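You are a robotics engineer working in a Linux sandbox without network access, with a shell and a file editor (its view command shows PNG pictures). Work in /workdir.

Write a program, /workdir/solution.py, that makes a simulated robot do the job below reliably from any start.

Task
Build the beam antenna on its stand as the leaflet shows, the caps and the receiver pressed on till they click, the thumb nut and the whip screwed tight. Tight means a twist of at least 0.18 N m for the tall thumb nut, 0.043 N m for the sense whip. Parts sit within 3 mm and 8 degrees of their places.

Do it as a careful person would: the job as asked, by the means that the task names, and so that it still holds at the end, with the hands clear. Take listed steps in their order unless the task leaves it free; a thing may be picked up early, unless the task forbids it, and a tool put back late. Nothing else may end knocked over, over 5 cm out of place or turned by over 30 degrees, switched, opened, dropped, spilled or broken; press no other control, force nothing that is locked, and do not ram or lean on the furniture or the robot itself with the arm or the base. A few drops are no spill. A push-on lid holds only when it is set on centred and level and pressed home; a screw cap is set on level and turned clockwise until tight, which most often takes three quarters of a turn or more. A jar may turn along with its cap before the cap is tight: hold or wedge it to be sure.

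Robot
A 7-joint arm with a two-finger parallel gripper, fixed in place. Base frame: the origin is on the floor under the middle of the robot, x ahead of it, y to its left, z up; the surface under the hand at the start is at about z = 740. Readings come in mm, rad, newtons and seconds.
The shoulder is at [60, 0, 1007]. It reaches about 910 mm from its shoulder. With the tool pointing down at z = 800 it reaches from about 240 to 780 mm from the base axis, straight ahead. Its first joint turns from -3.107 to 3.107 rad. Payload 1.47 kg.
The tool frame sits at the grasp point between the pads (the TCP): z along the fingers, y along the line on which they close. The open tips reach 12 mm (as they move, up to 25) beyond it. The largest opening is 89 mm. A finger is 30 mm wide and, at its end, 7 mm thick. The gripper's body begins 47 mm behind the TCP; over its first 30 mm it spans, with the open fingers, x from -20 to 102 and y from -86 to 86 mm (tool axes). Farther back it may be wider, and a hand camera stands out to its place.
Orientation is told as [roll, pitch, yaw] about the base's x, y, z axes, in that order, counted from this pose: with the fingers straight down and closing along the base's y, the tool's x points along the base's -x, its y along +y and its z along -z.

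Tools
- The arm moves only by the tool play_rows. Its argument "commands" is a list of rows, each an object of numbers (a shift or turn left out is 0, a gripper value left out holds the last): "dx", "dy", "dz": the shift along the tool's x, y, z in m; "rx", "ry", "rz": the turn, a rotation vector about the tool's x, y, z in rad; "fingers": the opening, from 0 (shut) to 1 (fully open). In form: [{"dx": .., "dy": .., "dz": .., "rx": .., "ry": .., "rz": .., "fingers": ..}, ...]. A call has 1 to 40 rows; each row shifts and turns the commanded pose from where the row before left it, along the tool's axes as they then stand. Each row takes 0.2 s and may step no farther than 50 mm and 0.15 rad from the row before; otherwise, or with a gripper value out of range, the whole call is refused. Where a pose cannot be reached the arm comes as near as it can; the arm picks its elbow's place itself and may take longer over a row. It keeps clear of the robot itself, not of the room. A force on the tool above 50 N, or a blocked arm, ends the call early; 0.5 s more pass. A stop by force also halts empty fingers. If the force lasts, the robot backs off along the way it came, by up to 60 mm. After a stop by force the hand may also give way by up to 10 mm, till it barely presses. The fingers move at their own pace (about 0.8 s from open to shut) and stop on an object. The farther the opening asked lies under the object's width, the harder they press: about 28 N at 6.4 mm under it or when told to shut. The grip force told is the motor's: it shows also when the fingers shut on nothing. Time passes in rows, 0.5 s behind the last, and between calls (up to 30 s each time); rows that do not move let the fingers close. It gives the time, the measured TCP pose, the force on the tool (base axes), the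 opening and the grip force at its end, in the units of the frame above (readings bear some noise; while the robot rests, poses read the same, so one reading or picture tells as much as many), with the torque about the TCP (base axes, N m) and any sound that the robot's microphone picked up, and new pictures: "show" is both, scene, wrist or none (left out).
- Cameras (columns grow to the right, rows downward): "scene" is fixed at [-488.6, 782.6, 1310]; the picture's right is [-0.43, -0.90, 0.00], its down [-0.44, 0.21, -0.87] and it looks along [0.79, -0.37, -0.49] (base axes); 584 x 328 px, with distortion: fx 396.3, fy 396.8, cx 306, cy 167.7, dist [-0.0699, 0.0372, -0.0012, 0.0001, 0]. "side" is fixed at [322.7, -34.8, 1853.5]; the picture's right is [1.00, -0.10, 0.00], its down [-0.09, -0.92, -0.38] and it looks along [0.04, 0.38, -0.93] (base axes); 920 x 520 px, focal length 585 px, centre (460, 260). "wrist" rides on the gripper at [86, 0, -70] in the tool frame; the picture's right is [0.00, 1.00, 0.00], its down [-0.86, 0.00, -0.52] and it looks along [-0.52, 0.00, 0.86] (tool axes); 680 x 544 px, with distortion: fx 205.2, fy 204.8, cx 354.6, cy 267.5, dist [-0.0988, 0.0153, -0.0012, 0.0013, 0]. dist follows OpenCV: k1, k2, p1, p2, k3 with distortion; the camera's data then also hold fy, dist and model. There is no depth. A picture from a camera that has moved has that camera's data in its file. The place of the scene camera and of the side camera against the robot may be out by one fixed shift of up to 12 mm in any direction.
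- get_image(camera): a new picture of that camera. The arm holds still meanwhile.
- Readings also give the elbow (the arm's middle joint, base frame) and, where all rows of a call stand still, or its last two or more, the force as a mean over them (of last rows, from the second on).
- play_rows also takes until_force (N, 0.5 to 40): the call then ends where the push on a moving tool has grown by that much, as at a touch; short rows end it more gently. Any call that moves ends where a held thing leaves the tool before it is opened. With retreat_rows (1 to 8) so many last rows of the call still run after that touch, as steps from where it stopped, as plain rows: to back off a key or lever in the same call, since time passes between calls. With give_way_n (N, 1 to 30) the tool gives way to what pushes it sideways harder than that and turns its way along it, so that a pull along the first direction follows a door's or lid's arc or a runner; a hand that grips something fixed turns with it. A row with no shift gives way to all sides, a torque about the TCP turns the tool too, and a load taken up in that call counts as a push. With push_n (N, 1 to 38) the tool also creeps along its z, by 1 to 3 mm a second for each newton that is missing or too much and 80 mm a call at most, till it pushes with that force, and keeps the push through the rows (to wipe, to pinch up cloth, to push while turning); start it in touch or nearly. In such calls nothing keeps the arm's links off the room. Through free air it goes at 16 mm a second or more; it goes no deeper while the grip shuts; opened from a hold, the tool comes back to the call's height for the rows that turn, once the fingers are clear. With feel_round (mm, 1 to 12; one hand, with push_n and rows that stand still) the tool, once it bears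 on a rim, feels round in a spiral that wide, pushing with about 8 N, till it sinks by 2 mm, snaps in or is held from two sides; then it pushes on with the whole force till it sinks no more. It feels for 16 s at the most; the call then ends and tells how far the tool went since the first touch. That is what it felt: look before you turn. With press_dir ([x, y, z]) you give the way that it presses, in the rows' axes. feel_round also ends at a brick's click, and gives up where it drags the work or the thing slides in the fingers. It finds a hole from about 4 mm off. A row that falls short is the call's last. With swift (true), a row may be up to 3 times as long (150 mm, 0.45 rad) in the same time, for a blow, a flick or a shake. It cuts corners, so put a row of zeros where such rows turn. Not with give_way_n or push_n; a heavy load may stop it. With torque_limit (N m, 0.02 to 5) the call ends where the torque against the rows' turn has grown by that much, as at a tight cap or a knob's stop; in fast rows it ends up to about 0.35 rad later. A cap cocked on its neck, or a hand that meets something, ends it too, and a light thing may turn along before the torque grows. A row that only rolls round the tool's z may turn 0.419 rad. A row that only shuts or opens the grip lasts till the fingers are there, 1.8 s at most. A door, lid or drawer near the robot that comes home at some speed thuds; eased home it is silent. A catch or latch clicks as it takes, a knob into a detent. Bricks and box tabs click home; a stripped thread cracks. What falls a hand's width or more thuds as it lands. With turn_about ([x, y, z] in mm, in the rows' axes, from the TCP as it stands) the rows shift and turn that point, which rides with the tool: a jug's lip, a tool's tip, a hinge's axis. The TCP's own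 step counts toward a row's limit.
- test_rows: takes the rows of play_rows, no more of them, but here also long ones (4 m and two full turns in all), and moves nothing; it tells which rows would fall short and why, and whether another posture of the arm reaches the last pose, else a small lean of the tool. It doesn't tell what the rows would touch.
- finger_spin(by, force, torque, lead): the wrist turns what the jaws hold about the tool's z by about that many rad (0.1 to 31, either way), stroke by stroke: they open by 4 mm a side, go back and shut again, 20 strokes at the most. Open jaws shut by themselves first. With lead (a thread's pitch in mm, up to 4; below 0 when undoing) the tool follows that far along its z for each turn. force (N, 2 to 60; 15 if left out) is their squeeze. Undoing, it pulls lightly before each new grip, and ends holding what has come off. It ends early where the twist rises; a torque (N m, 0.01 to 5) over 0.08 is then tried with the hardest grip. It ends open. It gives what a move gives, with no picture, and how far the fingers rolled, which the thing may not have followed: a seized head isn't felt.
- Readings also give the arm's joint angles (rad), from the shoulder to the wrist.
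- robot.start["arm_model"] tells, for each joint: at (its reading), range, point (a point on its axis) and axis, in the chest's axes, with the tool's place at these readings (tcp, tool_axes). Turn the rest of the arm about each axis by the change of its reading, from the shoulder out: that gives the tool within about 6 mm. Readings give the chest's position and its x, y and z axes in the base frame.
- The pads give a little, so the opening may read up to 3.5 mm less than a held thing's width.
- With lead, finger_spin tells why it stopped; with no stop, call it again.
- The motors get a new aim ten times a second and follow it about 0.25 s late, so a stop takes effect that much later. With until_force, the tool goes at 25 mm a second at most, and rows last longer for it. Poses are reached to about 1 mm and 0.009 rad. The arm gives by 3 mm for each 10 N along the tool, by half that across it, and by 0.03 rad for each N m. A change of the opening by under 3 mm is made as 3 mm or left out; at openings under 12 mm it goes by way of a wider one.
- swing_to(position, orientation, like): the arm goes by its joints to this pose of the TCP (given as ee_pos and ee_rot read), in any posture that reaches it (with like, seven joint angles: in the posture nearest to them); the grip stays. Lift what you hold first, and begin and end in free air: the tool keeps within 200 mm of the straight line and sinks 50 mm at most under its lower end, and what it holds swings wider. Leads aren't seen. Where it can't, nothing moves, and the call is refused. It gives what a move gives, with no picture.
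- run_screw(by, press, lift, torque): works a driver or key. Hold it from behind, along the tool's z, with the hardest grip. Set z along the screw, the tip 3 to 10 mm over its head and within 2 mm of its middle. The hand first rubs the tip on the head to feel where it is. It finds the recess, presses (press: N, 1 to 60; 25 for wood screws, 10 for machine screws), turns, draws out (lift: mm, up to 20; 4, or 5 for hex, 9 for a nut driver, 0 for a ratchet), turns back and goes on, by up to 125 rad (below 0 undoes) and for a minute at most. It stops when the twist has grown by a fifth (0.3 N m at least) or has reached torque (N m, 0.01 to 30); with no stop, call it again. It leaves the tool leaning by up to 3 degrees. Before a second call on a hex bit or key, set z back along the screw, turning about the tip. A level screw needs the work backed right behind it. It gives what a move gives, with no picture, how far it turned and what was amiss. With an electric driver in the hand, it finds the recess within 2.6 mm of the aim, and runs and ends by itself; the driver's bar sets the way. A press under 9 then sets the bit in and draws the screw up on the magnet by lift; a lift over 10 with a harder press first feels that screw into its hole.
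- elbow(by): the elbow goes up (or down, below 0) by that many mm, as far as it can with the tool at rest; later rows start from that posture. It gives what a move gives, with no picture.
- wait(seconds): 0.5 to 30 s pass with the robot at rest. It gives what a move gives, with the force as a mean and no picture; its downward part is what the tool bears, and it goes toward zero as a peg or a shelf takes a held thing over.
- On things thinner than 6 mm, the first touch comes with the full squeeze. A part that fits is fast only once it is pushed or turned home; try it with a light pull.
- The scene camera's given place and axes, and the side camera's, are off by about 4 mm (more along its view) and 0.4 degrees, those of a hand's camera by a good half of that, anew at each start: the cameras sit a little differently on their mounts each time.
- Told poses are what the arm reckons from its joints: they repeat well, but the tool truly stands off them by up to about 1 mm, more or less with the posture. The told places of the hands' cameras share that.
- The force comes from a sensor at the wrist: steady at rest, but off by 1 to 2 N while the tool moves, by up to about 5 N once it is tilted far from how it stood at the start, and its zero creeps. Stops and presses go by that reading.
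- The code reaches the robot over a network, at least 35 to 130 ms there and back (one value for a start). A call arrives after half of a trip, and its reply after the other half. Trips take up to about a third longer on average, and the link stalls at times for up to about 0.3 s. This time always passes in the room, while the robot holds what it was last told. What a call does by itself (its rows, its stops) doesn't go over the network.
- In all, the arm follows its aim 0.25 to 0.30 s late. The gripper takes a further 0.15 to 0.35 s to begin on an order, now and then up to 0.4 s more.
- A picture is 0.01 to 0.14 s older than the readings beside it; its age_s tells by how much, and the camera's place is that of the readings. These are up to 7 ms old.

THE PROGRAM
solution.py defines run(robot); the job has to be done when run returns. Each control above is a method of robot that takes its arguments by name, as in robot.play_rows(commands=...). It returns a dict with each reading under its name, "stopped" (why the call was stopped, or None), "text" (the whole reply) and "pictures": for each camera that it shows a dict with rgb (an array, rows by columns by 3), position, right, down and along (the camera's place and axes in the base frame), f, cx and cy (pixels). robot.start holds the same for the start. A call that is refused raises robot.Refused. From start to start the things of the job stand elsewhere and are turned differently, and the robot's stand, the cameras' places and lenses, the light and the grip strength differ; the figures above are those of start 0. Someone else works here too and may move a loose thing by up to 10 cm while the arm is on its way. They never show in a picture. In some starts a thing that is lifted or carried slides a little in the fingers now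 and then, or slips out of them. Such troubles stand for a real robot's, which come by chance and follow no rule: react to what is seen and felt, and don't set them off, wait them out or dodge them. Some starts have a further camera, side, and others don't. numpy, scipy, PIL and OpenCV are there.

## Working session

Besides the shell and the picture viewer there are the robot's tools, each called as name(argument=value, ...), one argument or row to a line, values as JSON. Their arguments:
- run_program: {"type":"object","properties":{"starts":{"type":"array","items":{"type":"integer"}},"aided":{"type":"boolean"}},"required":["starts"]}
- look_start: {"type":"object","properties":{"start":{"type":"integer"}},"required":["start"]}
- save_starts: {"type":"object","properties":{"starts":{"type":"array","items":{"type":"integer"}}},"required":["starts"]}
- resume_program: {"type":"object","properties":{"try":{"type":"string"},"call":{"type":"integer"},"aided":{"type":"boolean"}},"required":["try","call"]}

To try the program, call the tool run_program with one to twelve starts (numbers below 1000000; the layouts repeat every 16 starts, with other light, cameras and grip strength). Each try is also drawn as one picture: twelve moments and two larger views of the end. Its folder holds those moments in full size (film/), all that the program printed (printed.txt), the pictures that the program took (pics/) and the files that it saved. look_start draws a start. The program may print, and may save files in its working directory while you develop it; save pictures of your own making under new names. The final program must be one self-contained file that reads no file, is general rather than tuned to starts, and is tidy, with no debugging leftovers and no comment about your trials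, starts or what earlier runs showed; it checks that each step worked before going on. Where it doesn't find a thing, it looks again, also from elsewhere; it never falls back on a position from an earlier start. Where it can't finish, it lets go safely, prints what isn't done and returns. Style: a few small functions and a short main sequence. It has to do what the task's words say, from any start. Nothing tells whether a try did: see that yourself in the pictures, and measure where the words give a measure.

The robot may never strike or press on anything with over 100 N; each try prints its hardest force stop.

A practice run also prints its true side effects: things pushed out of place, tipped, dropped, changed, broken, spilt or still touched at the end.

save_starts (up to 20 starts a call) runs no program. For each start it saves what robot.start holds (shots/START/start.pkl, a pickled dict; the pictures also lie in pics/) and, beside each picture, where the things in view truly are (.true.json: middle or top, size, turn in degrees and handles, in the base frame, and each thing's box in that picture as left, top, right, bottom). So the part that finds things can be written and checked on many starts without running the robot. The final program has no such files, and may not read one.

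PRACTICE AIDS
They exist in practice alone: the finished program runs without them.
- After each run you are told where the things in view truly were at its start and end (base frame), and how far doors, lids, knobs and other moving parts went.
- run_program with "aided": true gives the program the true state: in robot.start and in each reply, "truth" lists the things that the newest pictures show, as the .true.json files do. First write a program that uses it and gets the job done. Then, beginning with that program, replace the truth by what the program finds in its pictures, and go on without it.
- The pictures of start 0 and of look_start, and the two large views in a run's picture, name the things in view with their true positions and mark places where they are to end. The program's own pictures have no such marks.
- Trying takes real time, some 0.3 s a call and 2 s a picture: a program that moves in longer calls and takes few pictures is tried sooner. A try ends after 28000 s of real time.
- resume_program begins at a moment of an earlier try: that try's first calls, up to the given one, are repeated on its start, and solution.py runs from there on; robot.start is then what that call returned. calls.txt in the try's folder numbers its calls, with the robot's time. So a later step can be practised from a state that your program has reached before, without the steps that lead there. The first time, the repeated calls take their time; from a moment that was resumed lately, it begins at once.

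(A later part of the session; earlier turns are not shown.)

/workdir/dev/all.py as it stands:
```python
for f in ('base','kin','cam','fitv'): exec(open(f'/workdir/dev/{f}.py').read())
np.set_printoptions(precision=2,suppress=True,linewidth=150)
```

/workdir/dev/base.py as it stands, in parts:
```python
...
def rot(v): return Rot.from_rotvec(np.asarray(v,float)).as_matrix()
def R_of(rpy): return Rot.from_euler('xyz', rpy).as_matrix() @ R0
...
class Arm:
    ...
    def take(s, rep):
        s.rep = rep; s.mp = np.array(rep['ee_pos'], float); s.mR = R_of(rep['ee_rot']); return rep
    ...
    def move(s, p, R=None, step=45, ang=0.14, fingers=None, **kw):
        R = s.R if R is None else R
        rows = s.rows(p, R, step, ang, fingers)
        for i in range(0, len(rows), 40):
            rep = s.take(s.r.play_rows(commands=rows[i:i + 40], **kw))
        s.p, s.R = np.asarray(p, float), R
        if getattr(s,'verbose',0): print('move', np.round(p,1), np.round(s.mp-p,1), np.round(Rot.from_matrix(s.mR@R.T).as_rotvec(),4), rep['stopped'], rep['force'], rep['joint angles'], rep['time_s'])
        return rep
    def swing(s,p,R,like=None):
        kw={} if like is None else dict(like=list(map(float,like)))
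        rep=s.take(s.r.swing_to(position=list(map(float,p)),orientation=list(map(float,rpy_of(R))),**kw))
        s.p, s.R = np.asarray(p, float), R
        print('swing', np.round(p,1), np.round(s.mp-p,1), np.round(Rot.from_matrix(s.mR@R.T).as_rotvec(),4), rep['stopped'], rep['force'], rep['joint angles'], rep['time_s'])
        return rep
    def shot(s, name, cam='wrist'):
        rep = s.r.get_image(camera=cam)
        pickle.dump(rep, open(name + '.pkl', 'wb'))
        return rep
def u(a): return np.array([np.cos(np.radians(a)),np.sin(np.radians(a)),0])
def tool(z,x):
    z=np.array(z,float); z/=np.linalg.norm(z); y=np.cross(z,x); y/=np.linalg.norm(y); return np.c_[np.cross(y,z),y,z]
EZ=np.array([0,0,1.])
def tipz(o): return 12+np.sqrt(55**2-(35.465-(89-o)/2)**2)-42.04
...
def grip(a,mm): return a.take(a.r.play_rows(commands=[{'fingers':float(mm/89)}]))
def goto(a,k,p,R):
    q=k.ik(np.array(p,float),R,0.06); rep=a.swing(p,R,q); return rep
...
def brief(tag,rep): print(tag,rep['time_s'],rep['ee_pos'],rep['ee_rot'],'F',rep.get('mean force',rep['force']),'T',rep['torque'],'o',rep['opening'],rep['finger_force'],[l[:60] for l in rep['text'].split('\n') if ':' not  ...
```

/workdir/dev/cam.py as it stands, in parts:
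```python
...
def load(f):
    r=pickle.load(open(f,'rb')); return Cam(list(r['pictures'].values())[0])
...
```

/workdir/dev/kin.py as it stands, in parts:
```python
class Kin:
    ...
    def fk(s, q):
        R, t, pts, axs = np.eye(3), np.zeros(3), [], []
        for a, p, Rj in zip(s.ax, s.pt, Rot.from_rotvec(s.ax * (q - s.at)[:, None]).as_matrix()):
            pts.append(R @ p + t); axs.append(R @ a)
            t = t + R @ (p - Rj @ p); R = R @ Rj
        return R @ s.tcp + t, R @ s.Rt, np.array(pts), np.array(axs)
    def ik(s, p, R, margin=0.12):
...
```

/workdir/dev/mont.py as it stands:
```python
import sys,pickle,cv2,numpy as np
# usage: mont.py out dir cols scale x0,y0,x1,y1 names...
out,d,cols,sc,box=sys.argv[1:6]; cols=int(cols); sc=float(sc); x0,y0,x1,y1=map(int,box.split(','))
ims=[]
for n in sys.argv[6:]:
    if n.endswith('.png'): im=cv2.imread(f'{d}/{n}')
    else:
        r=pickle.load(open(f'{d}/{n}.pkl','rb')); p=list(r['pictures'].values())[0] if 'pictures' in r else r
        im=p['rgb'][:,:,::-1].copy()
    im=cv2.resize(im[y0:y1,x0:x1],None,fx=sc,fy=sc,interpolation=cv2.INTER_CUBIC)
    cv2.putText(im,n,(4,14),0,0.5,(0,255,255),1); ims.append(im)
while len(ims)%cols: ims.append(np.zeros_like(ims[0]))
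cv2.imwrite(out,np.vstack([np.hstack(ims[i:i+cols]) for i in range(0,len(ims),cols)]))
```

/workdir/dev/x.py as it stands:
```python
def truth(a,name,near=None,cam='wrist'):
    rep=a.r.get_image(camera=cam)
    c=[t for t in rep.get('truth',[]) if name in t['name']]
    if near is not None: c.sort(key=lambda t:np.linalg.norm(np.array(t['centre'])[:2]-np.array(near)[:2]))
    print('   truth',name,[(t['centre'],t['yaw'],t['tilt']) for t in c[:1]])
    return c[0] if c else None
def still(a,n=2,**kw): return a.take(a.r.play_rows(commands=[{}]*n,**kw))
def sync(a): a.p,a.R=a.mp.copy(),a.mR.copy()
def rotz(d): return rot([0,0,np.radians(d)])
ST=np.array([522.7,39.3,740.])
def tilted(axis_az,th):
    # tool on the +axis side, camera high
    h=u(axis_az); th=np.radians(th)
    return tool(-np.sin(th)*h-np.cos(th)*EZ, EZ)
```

```bash
cd /workdir
cat > dev/e13.py <<'E'
def run(robot):
    a = Arm(robot); k = Kin(robot.start)
    ez=u(-37.9); ex=u(52.1); Ro=np.c_[ex,np.cross(ez,ex),ez]; o=np.array([471,527.9,756.])
    R=tilted(-37.9,55); c=o+14*ez; g=c-R@[-6,0,tipz(44)-8]
    grip(a,62); goto(a,k,g+[0,0,150],R); a.move(g+[0,0,30],R); truth(a,'receiver')
    brief('down',a.move(g,R,step=5,until_force=4)); brief('grip',grip(a,0))
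    rel_o=R.T@(o-a.mp); rel=R.T@Ro
    brief('lift',a.move(a.p+[0,0,100],R,step=20)); truth(a,'receiver')
    Rg=np.c_[u(-91.1),u(-1.1),EZ]; R2=Rg@rel.T; g2=np.array([342.9,90.6,740])-204*u(-91.1)+[0,0,26]-R2@rel_o
    goto(a,k,g2+[0,0,70],R2); a.move(g2+[0,0,12],R2); truth(a,'receiver')
    brief('set',a.move(g2-[0,0,4],R2,step=3,until_force=4)); print(g2); truth(a,'receiver')
    for i in range(26):
        f=np.array(a.rep['force'])
        d=np.array([np.clip(0.15*(f[0]+0.5),-.4,.4),np.clip(0.15*(f[1]+0.3),-.4,.4),-0.7])
        rep=a.move(a.p+d); print(rep['ee_pos'],rep['force'],'heard' in rep['text'])
        if 'heard' in rep['text'] or f[2]>32: break
    brief('end',rep);truth(a,'receiver')
E
cat dev/base.py dev/kin.py dev/x.py dev/e13.py > solution.py
```

```text
(no output)
```

run_program(
  starts=[1],
  aided=true,
)

```text
start 1: the program ran to its end; ended at 33 s after 26 calls; force stops 0; side effects: ya receiver is still touched; picture: runs/021_start1/film.png
truly, at the start (base frame, mm): antenna boom middle [343.0, 107.0, 759.0], turned -91.0 degrees; blue antenna element middle [508.0, -281.0, 747.0], turned -180.0 degrees; red antenna element middle [277.0, -250.0, 747.0], turned 170.0 degrees; orange antenna element middle [388.0, -24.0, 747.0], turned -1.0 degrees; yellow antenna element middle [593.0, -312.0, 747.0], turned -140.0 degrees; green antenna element middle [549.0, -103.0, 747.0], turned -63.0 degrees; purple antenna element middle [390.0, -250.0, 747.0], turned -18.0 degrees; tall thumb nut middle [423.0, 131.0, 751.0], turned -83.0 degrees; push cap middle [516.0, 228.0, 747.0], turned 87.0 degrees; push cap middle [285.0, 91.0, 747.0], turned -78.0 degrees; push cap middle [390.0, 280.0, 747.0], turned -149.0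 degrees; push cap middle [525.0, 296.0, 747.0], turned 83.0 degrees; push cap middle [448.0, 282.0, 747.0], turned -142.0 degrees; push cap middle [726.0, 323.0, 747.0], turned -9.0 degrees; signal receiver middle [483.0, 519.0, 756.0], turned 52.0 degrees; sense whip middle [303.0, 363.0, 747.0], turned 159.0 degrees
truly, at the end (base frame, mm): antenna boom middle [344.0, 107.0, 759.0], turned -91.0 degrees; blue antenna element middle [508.0, -281.0, 747.0], turned -180.0 degrees; red antenna element middle [277.0, -250.0, 747.0], turned 170.0 degrees; orange antenna element middle [388.0, -24.0, 747.0], turned -1.0 degrees; yellow antenna element middle [593.0, -312.0, 747.0], turned -140.0 degrees; green antenna element middle [549.0, -103.0, 747.0], turned -63.0 degrees; purple antenna element middle [390.0, -250.0, 747.0], turned -18.0 degrees; tall thumb nut middle [423.0, 131.0, 751.0], turned -83.0 degrees; push cap middle [516.0, 228.0, 747.0], turned 87.0 degrees; push cap middle [285.0, 91.0, 747.0], turned -78.0 degrees; push cap middle [390.0, 280.0, 747.0], turned -149.0 degrees; push cap middle [525.0, 296.0, 747.0], turned 83.0 degrees; push cap middle [448.0, 282.0, 747.0], turned -142.0 degrees; push cap middle [726.0, 323.0, 747.0], turned -9.0 degrees; signal receiver middle [347.0, 295.0, 781.0], turned -91.0 degrees; sense whip middle [303.0, 363.0, 747.0], turned 159.0 degrees
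swing [489.3 513.7 919.8] [ 0.3  0.1 -0.2] [ 0.0009 -0.0007 -0.0012] None [-0.1, 0.0, -0.2] [0.525, 1.08, 0.131, 0.759, 0.787, 1.648, -1.953] 7.2
   truth receiver [([483.0, 519.0, 756.0], 52.0, 90)]
down 10.6 [489.3, 513.5, 770.3] [0.002, 0.96, -0.662] F [-0.3, 0.1, 0.1] T [-0.03, -0.03, -0.07] o 62.0 0.1 []
grip 12.8 [489.3, 513.2, 770.0] [0.002, 0.96, -0.663] F [-0.31, 0.04, -0.02] T [-0.02, -0.01, -0.06] o 44.0 27.3 []
lift 14.5 [489.0, 513.2, 868.9] [-0.001, 0.96, -0.665] F [-0.3, 0.1, -0.7] T [0.0, 0.0, -0.06] o 44.0 27.9 []
   truth receiver [([482.0, 519.0, 855.0], 53.0, 90)]
swing [360.8 294.7 859.5] [ 0.1 -0.2  0.2] [ 0.0017  0.0021 -0.0025] None [0.0, 0.3, -0.2] [0.592, 0.363, -0.002, 1.908, 0.342, 1.401, 0.461] 19.2
   truth receiver [([347.0, 294.0, 792.0], -91.0, 1)]
set 22.2 [361.0, 294.2, 791.2] [-0.002, -0.613, 3.122] F [0.1, 0.0, 0.6] T [-0.03, 0.02, -0.04] o 44.0 27.6 ['stopped in row 6: the force on the tool changed by as much a']
[360.82057315 294.65169197 789.47023119]
   truth receiver [([347.0, 294.0, 782.0], -91.0, 1)]
[361.0, 294.2, 791.1] [-0.3, -0.2, 2.5] False
[361.1, 294.2, 791.1] [-0.3, -0.3, 2.6] False
[361.3, 294.4, 791.0] [-0.8, -0.7, 5.1] False
[361.4, 294.5, 790.9] [-1.4, -1.3, 8.2] False
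[361.4, 294.6, 791.0] [-0.5, -0.7, 7.6] False
[361.4, 294.7, 790.9] [-1.0, -1.2, 9.6] False
[361.5, 294.7, 790.8] [-1.7, -1.8, 12.5] False
[361.1, 294.9, 791.0] [-1.2, -1.8, 12.3] False
[361.2, 294.8, 790.9] [-2.0, -0.8, 14.2] False
[361.2, 294.8, 790.8] [-1.4, -0.7, 16.1] False
[361.2, 294.8, 790.8] [-1.4, -0.8, 16.0] False
[361.2, 294.7, 789.7] [-2.1, -0.8, 16.6] True
end 32.9 [361.2, 294.7, 789.7] [0.0, -0.614, 3.121] F [-2.1, -0.8, 16.6] T [-0.22, 0.19, -0.04] o 44.0 27.7 ['heard: snap']
   truth receiver [([347.0, 295.0, 781.0], -91.0, 0)]
```

```bash
cd /workdir
cat > dev/ik.py <<'E'
SHOULDER = np.array([60.0, 0, 1007])
LO = np.array([-3.05, -2.02, -3.05, -0.05, -3.05, -1.65, -3.05]); HI = np.array([3.05, 2.05, 3.05, 3.15, 3.05, 3.1, 3.05])
def postures(p, R):
    def solve(q7):
        e = np.cos(q7)[:, None] * R[:, 0] - np.sin(q7)[:, None] * R[:, 1]
        axis6 = np.cross(e, R[:, 2]); W = p - 246.8 * R[:, 2] - 76 * e - SHOULDER
        q1, r = np.arctan2(W[:, 1], W[:, 0]), np.hypot(W[:, 0], W[:, 1])
        c = ((W * W).sum(1) - 297.67 ** 2 - 351.16 ** 2) / (2 * 297.67 * 351.16)
        bend = np.arccos(np.clip(c, -1, 1))
        q2 = np.arctan2(r, W[:, 2]) - np.arctan2(351.16 * np.sin(bend), 297.67 + 351.16 * np.cos(bend)) - 0.1773
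        b = q2 + bend + 0.3998
        f = np.c_[np.sin(b) * np.cos(q1), np.sin(b) * np.sin(q1), np.cos(b)]; n = np.c_[-np.sin(q1), np.cos(q1), 0 * q1]
        q5 = np.arctan2((np.cross(n, axis6) * f).sum(1), (n * axis6).sum(1))
        q6 = np.arctan2((np.cross(f, R[:, 2]) * axis6).sum(1), f @ R[:, 2])
        return np.c_[q1, q2, 0 * q1, bend + 0.3998, q5, q6, q7], (axis6 * f).sum(1), W + SHOULDER
    t = np.linspace(-3.05, 3.05, 123); g = solve(t)[1]; i = np.nonzero(g[:-1] * g[1:] <= 0)[0]
    q, g, W = solve(t[i] + 0.05 * g[i] / (g[i] - g[i + 1] + 1e-12))
    return q, W
E
cat > /tmp/p.py <<'E'
exec(open('/workdir/dev/all.py').read()); exec(open('/workdir/dev/ik.py').read())
s=pickle.load(open('/workdir/shots/1/start.pkl','rb')); k=Kin(s)
print(postures(np.array(s['ee_pos']),R_of(s['ee_rot'])))
for P,az in (([522.7,255,818],0),([400,60,818],0),([600,350,818],0),([250,560,818],45)):
  for yaw in (-25,0,25):
    for al in (12,):
        z=u(az+yaw)*np.cos(np.radians(al))-EZ*np.sin(np.radians(al)); R=tool(z,u(az+yaw+90))
        q,W=postures(np.array(P,float),R)
        for a,w in zip(q,W): print(P,yaw,al,a,w.round(),np.abs(k.fk(a)[0]-P).max().round(1))
E
python3 /tmp/p.py
```

```text
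(array([[-0.59,  0.5 , -0.  ,  1.07, -3.14, -1.57, -0.59],
       [-0.59, -0.09, -0.  ,  1.84, -0.  ,  1.38,  2.55]]), array([[ 501.74, -292.9 , 1316.  ],
       [ 375.06, -208.9 , 1316.  ]]))
[522.7, 255, 818] -25 12 [ 1.01  1.06  0.    1.8   1.51 -1.34 -1.86] [299. 383. 798.] 0.3
[522.7, 255, 818] -25 12 [ 0.92  0.57  0.    2.17 -1.68  1.3   1.17] [305. 324. 938.] 0.2
[522.7, 255, 818] 0 12 [ 0.89  0.93  0.    2.27  0.88 -1.39 -1.53] [266. 252. 795.] 0.2
[522.7, 255, 818] 0 12 [ 0.79  0.43  0.    2.44 -2.29  1.18  1.36] [297. 239. 942.] 0.2
[522.7, 255, 818] 25 12 [ 0.56  0.91  0.    2.43  0.12 -1.56 -1.55] [290. 145. 795.] 0.2
[522.7, 255, 818] 25 12 [ 0.55  0.37  0.    2.56 -3.02  1.15  1.54] [319. 158. 944.] 0.2
[400, 60, 818] -25 12 [ 0.96  0.93  0.    2.73  1.32 -1.47 -1.06] [153. 134. 805.] 0.1
[400, 60, 818] -25 12 [ 0.85  0.21  0.    2.89 -1.85  1.35  1.53] [194. 153. 944.] 0.1
[400, 60, 818] 0 12 [ 0.4   1.11  0.    2.85  0.46 -2.11 -1.24] [144.  35. 799.] 0.1
[400, 60, 818] 0 12 [ 0.51  0.12  0.    3.12 -2.64  1.44  1.62] [174.  64. 944.] 0.1
[400, 60, 818] 25 12 [-0.18  1.08 -0.    2.85 -0.67 -2.   -2.04] [154. -17. 803.] 0.1
[400, 60, 818] 25 12 [-0.27  0.13 -0.    3.08  2.44  1.42  1.52] [197. -39. 944.] 0.1
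[600, 350, 818] -25 12 [ 0.99  1.5   0.    0.74  1.65 -1.33 -2.5 ] [398. 511. 825.] 0.3
[600, 350, 818] -25 12 [ 0.91  0.84  0.    1.69 -1.63  1.27  0.94] [374. 406. 929.] 0.3
[600, 350, 818] 0 12 [ 0.92  1.08  0.    1.73  1.   -1.17 -1.85] [343. 371. 798.] 0.3
[600, 350, 818] 0 12 [ 0.8   0.66  0.    2.   -2.2   1.05  1.18] [373. 321. 938.] 0.3
[600, 350, 818] 25 12 [ 0.67  0.98  0.    2.04  0.24 -1.24 -1.6 ] [366. 243. 795.] 0.2
[600, 350, 818] 25 12 [ 0.63  0.59  0.    2.12 -2.9   0.94  1.47] [399. 248. 943.] 0.3
[250, 560, 818] -25 12 [ 1.69  1.15  0.    1.54  1.46 -1.28 -2.03] [ -2. 504. 803.] 0.3
[250, 560, 818] -25 12 [ 1.6   0.67  0.    1.99 -1.76  1.24  1.09] [ 48. 449. 935.] 0.4
[250, 560, 818] 0 12 [ 1.56  0.97  0.    2.07  0.79 -1.29 -1.64] [ 64. 382. 795.] 0.3
[250, 560, 818] 0 12 [ 1.46  0.53  0.    2.24 -2.38  1.08  1.31] [104. 386. 941.] 0.4
[250, 560, 818] 25 12 [ 1.26  0.93  0.    2.24  0.04 -1.39 -1.57] [162. 318. 795.] 0.3
[250, 560, 818] 25 12 [ 1.25  0.48  0.    2.33 -3.1   1.03  1.56] [174. 348. 944.] 0.4
```

```bash
cd /workdir && cat >> dev/x.py <<'E'
def level(az,al): return tool(u(az)*np.cos(np.radians(al))-EZ*np.sin(np.radians(al)),u(az+90))
def high(p,R):
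    q,W=postures(np.array(p,float),R); return q[W[:,2].argmax()]
E
cat > dev/e15.py <<'E'
def run(robot):
    a = Arm(robot); k = Kin(robot.start); sync(a)
    grip(a,62); a.move(a.p-60*a.R[:,2]); a.move(a.p+[0,0,100]); truth(a,'receiver')
    R=level(-10,12); p=np.array([400,200,950.]); a.swing(p,R,high(p,R))
    for o in (89,74,66):
        grip(a,o); a.move([400,200,840],R); brief('touch %d'%o,a.move([400,200,780],R,step=5,until_force=4)); a.move([400,200,840],R)
        if o==74: a.shot('sc','scene')
    R=level(-10,20); a.move([400,200,840],R); brief('touch 20deg',a.move([400,200,770],R,step=5,until_force=4)); a.move([400,200,840],R)
    R=level(-10,12); grip(a,72)
    g=ST-(204-13)*u(-90)+[0,0,77]-(tipz(56)+1)*R[:,2]
    a.move(g-50*R[:,2],R); a.shot('pre'); brief('in',a.move(g,R,step=5,until_force=3)); a.shot('in'); a.shot('in_sc','scene'); print(a.rep['joint angles'])
    brief('squeeze',grip(a,0)); truth(a,'receiver'); truth(a,'boom'); a.shot('sq')
    grip(a,72); a.move(g-50*R[:,2],R); truth(a,'receiver'); truth(a,'boom')
E
cat dev/base.py dev/kin.py dev/ik.py dev/x.py dev/e15.py > solution.py
```

```text
(no output)
```

resume_program(
  try="019_start1",
  call=172,
  aided=true,
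)

```text
start 1: the program ran to its end; ended at 437 s after 35 calls; force stops 0; side effects: none; picture: runs/022_start1/film.png
truly, at the start (base frame, mm): antenna boom middle [343.0, 107.0, 759.0], turned -91.0 degrees; blue antenna element middle [508.0, -281.0, 747.0], turned -180.0 degrees; red antenna element middle [277.0, -250.0, 747.0], turned 170.0 degrees; orange antenna element middle [388.0, -24.0, 747.0], turned -1.0 degrees; yellow antenna element middle [593.0, -312.0, 747.0], turned -140.0 degrees; green antenna element middle [549.0, -103.0, 747.0], turned -63.0 degrees; purple antenna element middle [390.0, -250.0, 747.0], turned -18.0 degrees; tall thumb nut middle [423.0, 131.0, 751.0], turned -83.0 degrees; push cap middle [516.0, 228.0, 747.0], turned 87.0 degrees; push cap middle [285.0, 91.0, 747.0], turned -78.0 degrees; push cap middle [390.0, 280.0, 747.0], turned -149.0 degrees; push cap middle [525.0, 296.0, 747.0], turned 83.0 degrees; push cap middle [448.0, 282.0, 747.0], turned -142.0 degrees; push cap middle [726.0, 323.0, 747.0], turned -9.0 degrees; signal receiver middle [483.0, 519.0, 756.0], turned 52.0 degrees; sense whip middle [303.0, 363.0, 747.0], turned 159.0 degrees
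truly, at the end (base frame, mm): antenna boom middle [523.0, 56.0, 809.0], turned -90.0 degrees; blue antenna element middle [508.0, -281.0, 747.0], turned -180.0 degrees; red antenna element middle [277.0, -250.0, 747.0], turned 170.0 degrees; orange antenna element middle [523.0, 84.0, 813.0], turned 89.0 degrees; yellow antenna element middle [593.0, -312.0, 747.0], turned -140.0 degrees; green antenna element middle [549.0, -103.0, 747.0], turned -63.0 degrees; purple antenna element middle [522.0, -136.0, 813.0], turned -91.0 degrees; tall thumb nut middle [523.0, 40.0, 823.0], turned -133.0 degrees; push cap middle [516.0, 228.0, 747.0], turned 87.0 degrees; push cap middle [285.0, 91.0, 747.0], turned -78.0 degrees; push cap middle [523.0, 84.0, 828.0], turned -179.0 degrees; push cap middle [525.0, 296.0, 747.0], turned 83.0 degrees; push cap middle [522.0, -136.0, 828.0], turned -174.0 degrees; push cap middle [726.0, 323.0, 747.0], turned -9.0 degrees; signal receiver middle [613.0, 223.0, 756.0], turned -121.0 degrees; sense whip middle [303.0, 363.0, 747.0], turned 159.0 degrees
   truth receiver [([523.0, 244.0, 832.0], -90.0, 0)]
swing [400. 200. 950.] [-0.8  0.  -0.7] [-0.0014  0.0037  0.0003] None [-0.1, -0.9, -0.1] [0.993, -0.283, 0.079, 2.829, -1.712, 1.194, 0.97] 400.6
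touch 89 405.7 [399.8, 200.7, 810.3] [1.354, 0.0, -1.745] F [0.1, -1.3, 0.3] T [0.04, 0.02, 0.18] o 88.7 0.1 ['stopped in row 8: the force on the tool changed by as much a']
touch 74 412.4 [399.2, 201.0, 810.3] [1.358, 0.0, -1.745] F [0.0, -0.6, -0.4] T [0.02, -0.06, 0.1] o 74.1 0.2 []
touch 66 418.8 [399.2, 200.1, 810.2] [1.358, 0.0, -1.747] F [-0.2, -0.7, -0.3] T [0.04, -0.05, 0.11] o 66.0 0.1 []
touch 20deg 424.4 [398.7, 199.8, 800.3] [1.222, -0.002, -1.744] F [0.5, -1.0, 0.2] T [0.08, 0.06, 0.14] o 66.0 0.0 []
in 430.8 [499.7, 234.8, 852.3] [1.358, 0.0, -1.745] F [0.3, -1.0, -0.3] T [0.05, -0.03, 0.16] o 71.9 0.0 []
[0.925, 0.309, -0.059, 2.484, -2.0, 1.18, 1.255]
squeeze 433.1 [499.3, 234.5, 851.7] [1.365, 0.002, -1.744] F [0.04, -1.03, -0.38] T [0.05, -0.05, 0.17] o 0.0 22.3 []
   truth receiver [([613.0, 223.0, 756.0], -121.0, 90)]
   truth boom [([523.0, 56.0, 809.0], -90.0, 0)]
   truth receiver [([613.0, 223.0, 756.0], -121.0, 90)]
   truth boom [([523.0, 56.0, 809.0], -90.0, 0)]
```

```bash
cd /workdir && python3 - <<'E'
s=open('dev/base.py').read()
s=s.replace("        s.p, s.R = np.asarray(p, float), R\n        if getattr","        s.p, s.R = np.asarray(p, float), R\n        if rep['stopped']: s.p=s.mp.copy()\n        if getattr")
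open('dev/base.py','w').write(s)
E
cat > dev/e15.py <<'E'
def run(robot):
    a = Arm(robot); k = Kin(robot.start); sync(a)
    grip(a,62); a.move(a.p-60*a.R[:,2]); a.move(a.p+[0,0,100]); truth(a,'receiver')
    R=level(-10,12); p=np.array([400,200,950.]); a.swing(p,R,high(p,R))
    for o,al in ((72,12),(72,25),(30,25)):
        R=level(-10,al); grip(a,o); a.move([400,200,840],R); brief('touch %d %d'%(o,al),a.move([400,200,760],R,step=5,until_force=4)); a.move([400,200,840],R)
    R=level(-10,12); grip(a,72)
    g=ST-(204-13)*u(-90)+[0,0,77]-(tipz(56)+1)*R[:,2]
    a.swing(g-50*R[:,2],R,high(g,R)); a.shot('pre'); brief('in',a.move(g,R,step=5,until_force=3)); a.shot('in'); a.shot('in_sc','scene'); print(g,a.rep['joint angles'])
    brief('squeeze',grip(a,0)); truth(a,'receiver'); truth(a,'boom'); a.shot('sq')
    grip(a,72); a.move(g-50*R[:,2],R); truth(a,'receiver'); truth(a,'boom')
E
cat dev/base.py dev/kin.py dev/ik.py dev/x.py dev/e15.py > solution.py
```

```text
(no output)
```

resume_program(
  try="019_start1",
  call=172,
  aided=true,
)

```text
start 1: the program ran to its end; ended at 437 s after 31 calls; force stops 0; side effects: none; picture: runs/023_start1/film.png
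truly, at the start (base frame, mm): antenna boom middle [343.0, 107.0, 759.0], turned -91.0 degrees; blue antenna element middle [508.0, -281.0, 747.0], turned -180.0 degrees; red antenna element middle [277.0, -250.0, 747.0], turned 170.0 degrees; orange antenna element middle [388.0, -24.0, 747.0], turned -1.0 degrees; yellow antenna element middle [593.0, -312.0, 747.0], turned -140.0 degrees; green antenna element middle [549.0, -103.0, 747.0], turned -63.0 degrees; purple antenna element middle [390.0, -250.0, 747.0], turned -18.0 degrees; tall thumb nut middle [423.0, 131.0, 751.0], turned -83.0 degrees; push cap middle [516.0, 228.0, 747.0], turned 87.0 degrees; push cap middle [285.0, 91.0, 747.0], turned -78.0 degrees; push cap middle [390.0, 280.0, 747.0], turned -149.0 degrees; push cap middle [525.0, 296.0, 747.0], turned 83.0 degrees; push cap middle [448.0, 282.0, 747.0], turned -142.0 degrees; push cap middle [726.0, 323.0, 747.0], turned -9.0 degrees; signal receiver middle [483.0, 519.0, 756.0], turned 52.0 degrees; sense whip middle [303.0, 363.0, 747.0], turned 159.0 degrees
truly, at the end (base frame, mm): antenna boom middle [523.0, 56.0, 809.0], turned -90.0 degrees; blue antenna element middle [508.0, -281.0, 747.0], turned -180.0 degrees; red antenna element middle [277.0, -250.0, 747.0], turned 170.0 degrees; orange antenna element middle [522.0, 84.0, 813.0], turned 90.0 degrees; yellow antenna element middle [593.0, -312.0, 747.0], turned -140.0 degrees; green antenna element middle [549.0, -103.0, 747.0], turned -63.0 degrees; purple antenna element middle [522.0, -136.0, 813.0], turned -91.0 degrees; tall thumb nut middle [523.0, 40.0, 823.0], turned -132.0 degrees; push cap middle [516.0, 228.0, 747.0], turned 87.0 degrees; push cap middle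 [523.0, 84.0, 828.0], turned -179.0 degrees; push cap middle [525.0, 296.0, 747.0], turned 83.0 degrees; push cap middle [523.0, -136.0, 828.0], turned -174.0 degrees; push cap middle [726.0, 323.0, 747.0], turned -9.0 degrees; signal receiver middle [523.0, 244.0, 831.0], turned -90.0 degrees; sense whip middle [303.0, 363.0, 747.0], turned 159.0 degrees; receiver holder middle [553.0, 395.0, 747.0], turned -90.0 degrees
   truth receiver [([523.0, 244.0, 832.0], -90.0, 0)]
swing [400. 200. 950.] [-0.4  0.2 -0.5] [-0.0006 -0.0036 -0.0017] None [0.0, -0.8, -0.1] [1.005, -0.276, 0.068, 2.829, -1.716, 1.206, 0.977] 400.7
touch 72 12 406.5 [399.3, 200.2, 807.3] [1.36, -0.003, -1.745] F [0.1, -1.1, 0.5] T [0.03, 0.01, 0.14] o 71.6 0.1 ['stopped in row 9: the force on the tool changed by as much a']
touch 72 25 412.3 [400.0, 200.2, 789.6] [1.134, -0.002, -1.746] F [-0.5, -0.7, 1.6] T [0.04, 0.07, 0.07] o 71.9 0.1 ['stopped in row 12: the force on the tool changed by as much ']
touch 30 25 419.5 [400.1, 200.2, 780.4] [1.133, -0.004, -1.745] F [0.1, -0.8, -0.3] T [0.07, -0.04, 0.12] o 30.1 0.0 ['stopped in row 14: the force on the tool changed by as much ']
swing [452.8 242.6 832.1] [-0.2 -0.   0.2] [0.0002 0.0013 0.0003] None [0.7, -0.6, -0.3] [0.948, 0.337, 0.058, 2.539, -1.904, 1.283, 1.309] 423.8
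in 426.6 [500.9, 234.2, 821.7] [1.36, 0.0, -1.745] F [0.1, -0.9, -0.3] T [0.04, -0.05, 0.14] o 72.5 0.1 []
[500.94240006 234.1364519  821.6960644 ] [0.873, 0.414, -0.003, 2.452, -2.03, 1.229, 1.321]
squeeze 432.6 [500.5, 234.4, 821.5] [1.358, -0.002, -1.743] F [0.31, 1.12, -3.21] T [0.07, -0.03, 0.15] o 55.5 28.2 ['heard: snap']
   truth receiver [([523.0, 244.0, 831.0], -90.0, 0)]
   truth boom [([523.0, 56.0, 809.0], -90.0, 0)]
   truth receiver [([523.0, 244.0, 831.0], -90.0, 0)]
   truth boom [([523.0, 56.0, 809.0], -90.0, 0)]
```

```bash
cd /workdir && python3 dev/mont.py /tmp/v.png runs/023_start1 2 1.4 0,0,584,328 in_sc && python3 dev/mont.py /tmp/w.png runs/023_start1 3 1 0,0,680,544 pre in sq && python3 -c "
import cv2,numpy as np
a=cv2.imread('/tmp/v.png');b=cv2.imread('/tmp/w.png');a=cv2.copyMakeBorder(a,0,0,0,b.shape[1]-a.shape[1],0);cv2.imwrite('/tmp/v.png',np.vstack([a,b]))"
```

```text
(no output)
```

View /tmp/v.png

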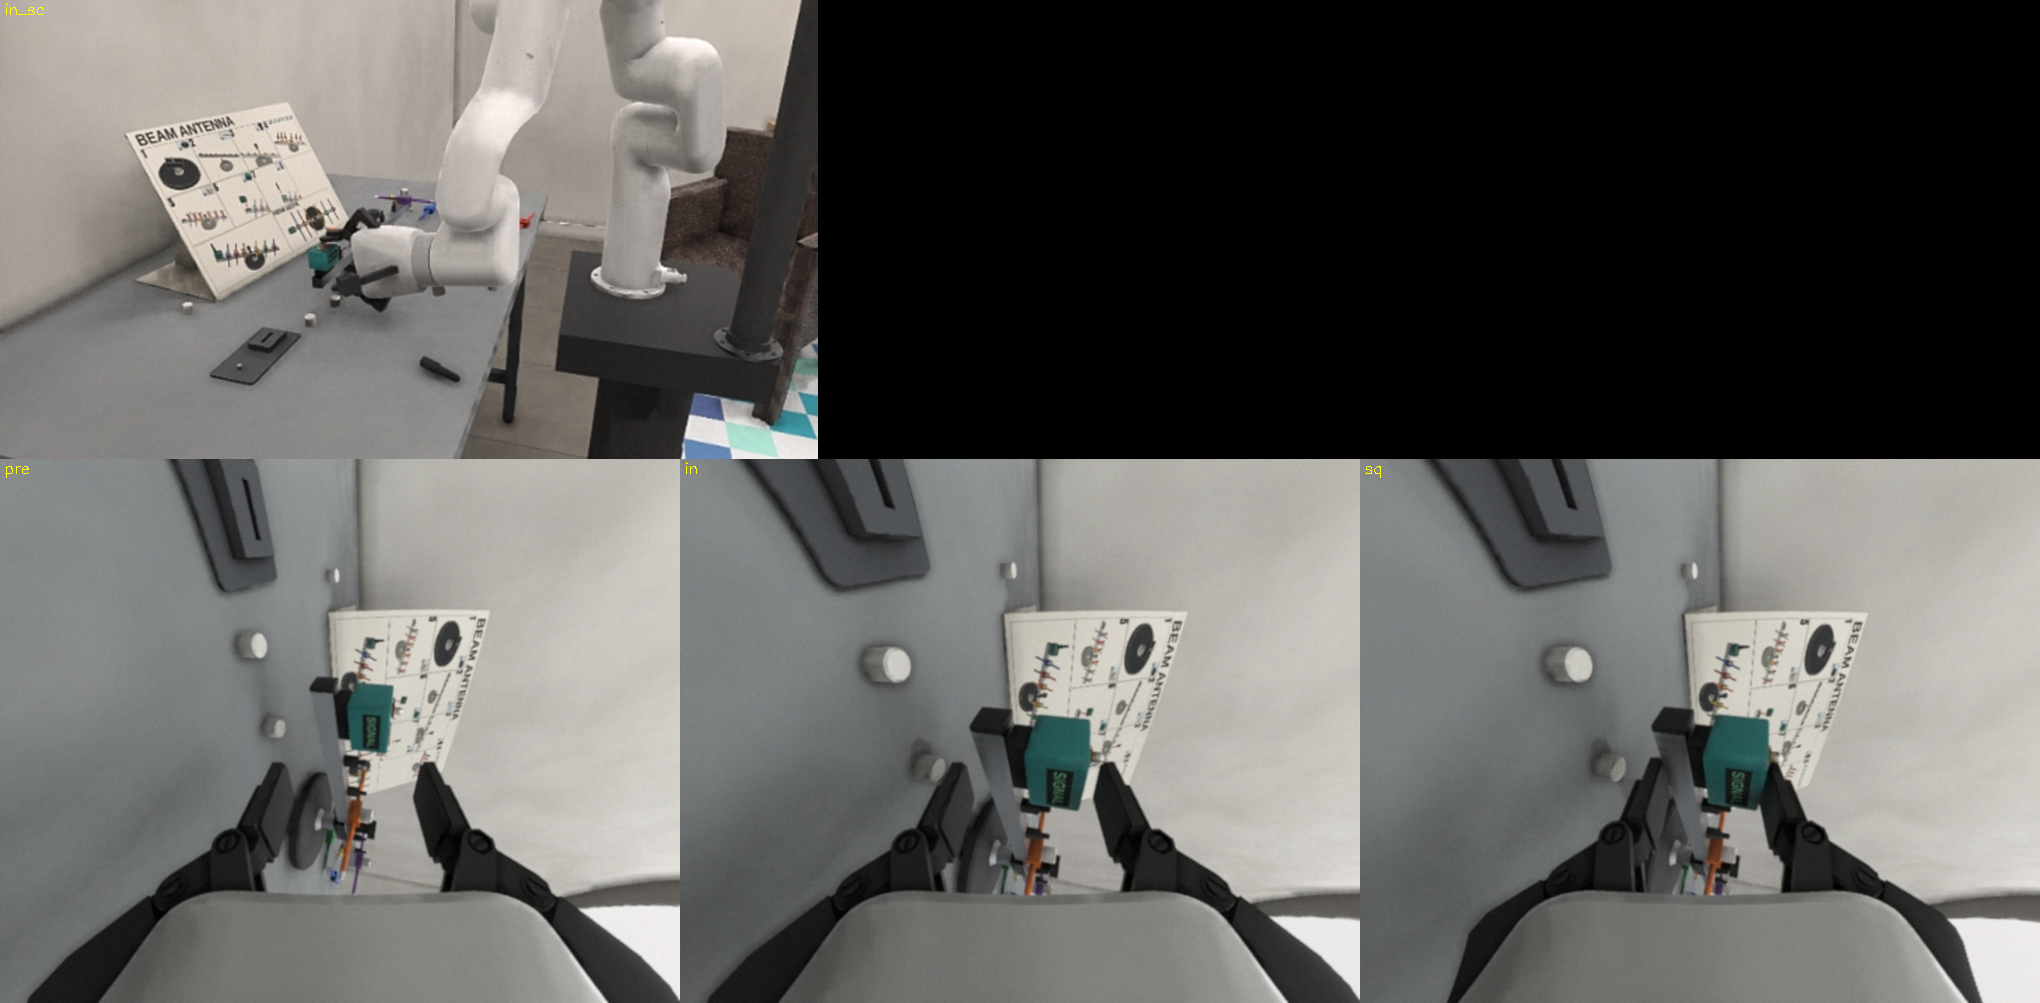

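```bash
cd /workdir
cat > dev/e16.py <<'E'
def go(a,p,R):
    q,W=postures(np.array(p,float),R); ok=(q>LO).all(1)&(q<HI).all(1); print(q[ok].round(2)); return a.swing(p,R,q[ok][W[ok][:,2].argmax()])
def run(robot):
    a = Arm(robot); sync(a)
    a.move(a.p+[0,0,150]); grip(a,30)
    ax=np.array([-0.93,0.36,-0.08]); ax/=np.linalg.norm(ax); o=np.array([329.4,352.3,749.75]); c=o+42*ax
    R=tilted(159,52); corner=R@[-15.4,0,tipz(10)]; g=np.r_[c[:2],741.2]-corner; print(g)
    go(a,g+[0,0,150],R); a.move(g+[0,0,15],R); truth(a,'whip')
    brief('touch',a.move(g-[0,0,6],R,step=3,until_force=3)); a.move(a.p+[0,0,1.5],R); brief('grip',grip(a,0)); truth(a,'whip'); a.shot('g')
    P=a.mp.copy(); rel_o=R.T@(o-P); print(rel_o)
    brief('lift',a.move(a.p+[0,0,90],R,step=20)); truth(a,'whip')
    Q=rot(np.cross(ax,EZ)/np.linalg.norm(np.cross(ax,EZ))*np.arccos(ax[2])); R2=Q@R
    spot=np.array([360,340,740.]); g2=spot-R2@rel_o
    go(a,g2+[0,0,70],R2); truth(a,'whip'); a.move(g2+[0,0,8],R2); a.shot('h')
    brief('set',a.move(g2-[0,0,4],R2,step=3,until_force=3)); print(g2); truth(a,'whip')
    grip(a,30); a.move(a.p+[0,0,90],R2); t=truth(a,'whip')
    R=tool(-EZ,u(20)); g=np.r_[t['centre'][:2],740+34+25]
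    go(a,g+[0,0,80],R); a.move(g,R); brief('grip',grip(a,0)); truth(a,'whip')
    brief('lift',a.move(g+[0,0,140],R,step=20))
    g=ST-213*u(-90)+[0,0,108+34+25]; a.move(g+[0,0,35],R); a.move(g+[0,0,12],R); truth(a,'whip'); a.shot('w')
    brief('down',a.move(g-[0,0,6],R,step=3,until_force=2.5)); truth(a,'whip'); a.shot('w2')
E
cat dev/base.py dev/kin.py dev/ik.py dev/x.py dev/e16.py > solution.py; tail -1 runs/023_start1/calls.txt
```

```text
203 436.7 s get_image
```

resume_program(
  try="023_start1",
  call=203,
  aided=true,
)

```text
start 1: the program ran to its end; ended at 473 s after 33 calls; force stops 0; side effects: ya whip is still touched; picture: runs/024_start1/film.png
truly, at the start (base frame, mm): antenna boom middle [343.0, 107.0, 759.0], turned -91.0 degrees; blue antenna element middle [508.0, -281.0, 747.0], turned -180.0 degrees; red antenna element middle [277.0, -250.0, 747.0], turned 170.0 degrees; orange antenna element middle [388.0, -24.0, 747.0], turned -1.0 degrees; yellow antenna element middle [593.0, -312.0, 747.0], turned -140.0 degrees; green antenna element middle [549.0, -103.0, 747.0], turned -63.0 degrees; purple antenna element middle [390.0, -250.0, 747.0], turned -18.0 degrees; tall thumb nut middle [423.0, 131.0, 751.0], turned -83.0 degrees; push cap middle [516.0, 228.0, 747.0], turned 87.0 degrees; push cap middle [285.0, 91.0, 747.0], turned -78.0 degrees; push cap middle [390.0, 280.0, 747.0], turned -149.0 degrees; push cap middle [525.0, 296.0, 747.0], turned 83.0 degrees; push cap middle [448.0, 282.0, 747.0], turned -142.0 degrees; push cap middle [726.0, 323.0, 747.0], turned -9.0 degrees; signal receiver middle [483.0, 519.0, 756.0], turned 52.0 degrees; sense whip middle [303.0, 363.0, 747.0], turned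 159.0 degrees
truly, at the end (base frame, mm): antenna boom middle [523.0, 56.0, 809.0], turned -90.0 degrees; blue antenna element middle [508.0, -281.0, 747.0], turned -180.0 degrees; red antenna element middle [277.0, -250.0, 747.0], turned 170.0 degrees; orange antenna element middle [523.0, 84.0, 813.0], turned 90.0 degrees; yellow antenna element middle [593.0, -312.0, 747.0], turned -140.0 degrees; green antenna element middle [549.0, -103.0, 747.0], turned -63.0 degrees; purple antenna element middle [522.0, -136.0, 813.0], turned -91.0 degrees; tall thumb nut middle [523.0, 40.0, 823.0], turned -132.0 degrees; push cap middle [516.0, 228.0, 747.0], turned 87.0 degrees; push cap middle [285.0, 91.0, 747.0], turned -78.0 degrees; push cap middle [523.0, 84.0, 828.0], turned -179.0 degrees; push cap middle [525.0, 296.0, 747.0], turned 83.0 degrees; push cap middle [522.0, -136.0, 828.0], turned -174.0 degrees; push cap middle [726.0, 323.0, 747.0], turned -9.0 degrees; signal receiver middle [523.0, 244.0, 831.0], turned -90.0 degrees; sense whip middle [523.0, 253.0, 878.0], turned -24.0 degrees
[280.95569143 371.02224177 768.61102833]
[[ 1.52  0.6   0.    1.77  2.25 -1.29 -0.76]
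 [ 1.44  0.1   0.    2.24 -0.93  1.27  2.32]]
swing [281.  371.  918.6] [-0.3  0.5 -0.3] [0.0001 0.0038 0.0024] None [0.3, -0.9, -0.2] [1.391, 0.094, 0.051, 2.243, -0.932, 1.271, 2.32] 443.1
   truth whip [([303.0, 363.0, 747.0], 159.0, 95)]
touch 446.7 [280.6, 371.4, 767.3] [0.0, 0.908, 2.775] F [-0.1, -0.6, 0.4] T [0.08, 0.0, 0.08] o 30.4 0.1 ['stopped in row 7: the force on the tool changed by as much a']
grip 449.1 [280.8, 371.5, 768.4] [0.0, 0.908, 2.777] F [0.21, -0.91, -0.22] T [0.09, -0.01, 0.11] o 10.5 28.2 []
   truth whip [([303.0, 363.0, 747.0], -173.0, 94)]
[17.47355742  0.50806184 52.65775503]
lift 451.1 [280.2, 371.4, 859.0] [0.0, 0.906, 2.777] F [0.2, -0.9, -0.5] T [0.09, -0.02, 0.11] o 10.5 27.8 []
   truth whip [([302.0, 363.0, 838.0], -173.0, 94)]
[[ 0.52  1.04  0.    1.06 -2.59 -1.57 -2.41]
 [ 0.53  0.45  0.    1.83  0.57  1.41  0.64]]
swing [381.4 332.1 860.6] [ 0.5  1.1 -0.7] [-0.0004 -0.0034  0.0016] None [-0.3, -0.7, -0.4] [0.504, 0.452, 0.031, 1.829, 0.557, 1.398, 0.651] 454.7
   truth whip [([361.0, 341.0, 838.0], -24.0, 0)]
set 458.5 [381.2, 332.2, 791.0] [-0.002, -0.742, 2.775] F [-0.1, -1.0, 0.4] T [0.07, 0.0, -0.11] o 10.5 27.9 ['stopped in row 4: the force on the tool changed by as much a']
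[381.36368921 332.1172816  790.59523726]
   truth whip [([360.0, 340.0, 769.0], -23.0, 0)]
   truth whip [([360.0, 340.0, 769.0], -23.0, 0)]
[[0.85 0.06 0.   2.24 0.   0.84 0.5 ]]
swing [360. 340. 879.] [-0.2 -0.3  0.1] [-0.0007  0.0019 -0.0015] None [0.0, -1.0, -0.1] [0.724, 0.061, 0.124, 2.238, -0.009, 0.845, 0.508] 462.7
grip 465.4 [360.2, 339.6, 799.3] [0.0, 0.0, -2.796] F [-0.1, -0.57, -0.24] T [0.1, -0.02, 0.0] o 10.5 27.9 []
   truth whip [([360.0, 340.0, 769.0], -24.0, 1)]
lift 467.6 [359.9, 339.3, 939.3] [0.002, -0.002, -2.796] F [0.3, -0.4, 0.0] T [0.08, 0.05, 0.0] o 10.5 27.8 []
   truth whip [([523.0, 252.0, 889.0], -24.0, 0)]
down 472.2 [522.9, 252.8, 908.3] [0.0, 0.0, -2.796] F [0.0, -0.5, 1.3] T [0.11, 0.0, 0.0] o 10.5 27.9 ['stopped in row 5: the force on the tool changed by as much a']
   truth whip [([523.0, 253.0, 878.0], -24.0, 0)]
```

```bash
cd /workdir && cat > dev/e17.py <<'E'
def run(robot):
    a = Arm(robot); sync(a); p0=a.p.copy()
    for i in range(5):
        rep=a.take(robot.finger_spin(by=9.0,force=20,torque=0.075,lead=1.0)); brief('spin',rep); truth(a,'whip')
        sync(a); a.move(np.r_[p0[:2],a.p[2]],tool(-EZ,a.R[:,0]))
        if 'twist' in rep['text']: break
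    truth(a,'boom')
    rep=a.take(robot.finger_spin(by=3.0,force=20,torque=0.075,lead=1.0)); brief('spin',rep); truth(a,'whip')
    sync(a); a.move(a.p+[0,0,60]); truth(a,'boom'); a.shot('end')
E
cat dev/base.py dev/kin.py dev/ik.py dev/x.py dev/e17.py > solution.py; tail -1 runs/024_start1/calls.txt
```

```text
236 472.5 s get_image
```

resume_program(
  try="024_start1",
  call=236,
  aided=true,
)

```text
start 1: the program ran to its end; ended at 580 s after 15 calls; force stops 0; side effects: none; picture: runs/025_start1/film.png
truly, at the start (base frame, mm): antenna boom middle [343.0, 107.0, 759.0], turned -91.0 degrees; blue antenna element middle [508.0, -281.0, 747.0], turned -180.0 degrees; red antenna element middle [277.0, -250.0, 747.0], turned 170.0 degrees; orange antenna element middle [388.0, -24.0, 747.0], turned -1.0 degrees; yellow antenna element middle [593.0, -312.0, 747.0], turned -140.0 degrees; green antenna element middle [549.0, -103.0, 747.0], turned -63.0 degrees; purple antenna element middle [390.0, -250.0, 747.0], turned -18.0 degrees; tall thumb nut middle [423.0, 131.0, 751.0], turned -83.0 degrees; push cap middle [516.0, 228.0, 747.0], turned 87.0 degrees; push cap middle [285.0, 91.0, 747.0], turned -78.0 degrees; push cap middle [390.0, 280.0, 747.0], turned -149.0 degrees; push cap middle [525.0, 296.0, 747.0], turned 83.0 degrees; push cap middle [448.0, 282.0, 747.0], turned -142.0 degrees; push cap middle [726.0, 323.0, 747.0], turned -9.0 degrees; signal receiver middle [483.0, 519.0, 756.0], turned 52.0 degrees; sense whip middle [303.0, 363.0, 747.0], turned 159.0 degrees
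truly, at the end (base frame, mm): antenna boom middle [523.0, 56.0, 809.0], turned -90.0 degrees; blue antenna element middle [508.0, -281.0, 747.0], turned -180.0 degrees; red antenna element middle [277.0, -250.0, 747.0], turned 170.0 degrees; orange antenna element middle [522.0, 84.0, 813.0], turned 90.0 degrees; yellow antenna element middle [593.0, -312.0, 747.0], turned -140.0 degrees; green antenna element middle [549.0, -103.0, 747.0], turned -63.0 degrees; purple antenna element middle [523.0, -136.0, 813.0], turned -90.0 degrees; tall thumb nut middle [523.0, 40.0, 823.0], turned -132.0 degrees; push cap middle [516.0, 228.0, 747.0], turned 87.0 degrees; push cap middle [285.0, 91.0, 747.0], turned -78.0 degrees; push cap middle [523.0, 84.0, 828.0], turned -179.0 degrees; push cap middle [525.0, 296.0, 747.0], turned 83.0 degrees; push cap middle [523.0, -136.0, 828.0], turned -174.0 degrees; push cap middle [726.0, 323.0, 747.0], turned -9.0 degrees; signal receiver middle [522.0, 244.0, 831.0], turned -90.0 degrees; sense whip middle [522.0, 253.0, 875.0], turned -23.0 degrees
spin 511.2 [522.3, 252.9, 907.0] [0.005, -0.004, -2.377] F [0.35, -0.65, -0.09] T [0.1, 0.06, 0.0] o 16.1 0.1 ['fingers rolled: 9.006', 'strokes: 5']
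   truth whip [([523.0, 253.0, 877.0], -180.0, 0)]
spin 542.3 [522.5, 253.3, 905.9] [0.0, -0.012, 1.183] F [-0.09, -0.73, -0.46] T [0.1, 0.04, 0.0] o 16.1 0.0 ['fingers rolled: 9.006', 'strokes: 4']
   truth whip [([522.0, 253.0, 875.0], 25.0, 0)]
spin 565.4 [522.3, 253.3, 905.4] [-0.002, -0.013, -1.719] F [0.18, -0.65, 0.01] T [0.11, 0.01, 0.0] o 16.1 0.1 ['fingers rolled: 0.541', 'strokes: 2', 'stopped: the twist at the wrist rose to the torque asked for']
   truth whip [([522.0, 253.0, 875.0], -21.0, 0)]
   truth boom [([523.0, 56.0, 809.0], -90.0, 0)]
spin 578.1 [522.1, 253.2, 905.3] [0.002, 0.0, -1.784] F [0.03, -0.87, -0.03] T [0.11, 0.02, -0.01] o 16.4 0.1 ['fingers rolled: 0.017', 'strokes: 2', 'stopped: the twist at the wrist rose to the torque asked for']
   truth whip [([522.0, 253.0, 875.0], -23.0, 0)]
   truth boom [([523.0, 56.0, 809.0], -90.0, 0)]
```

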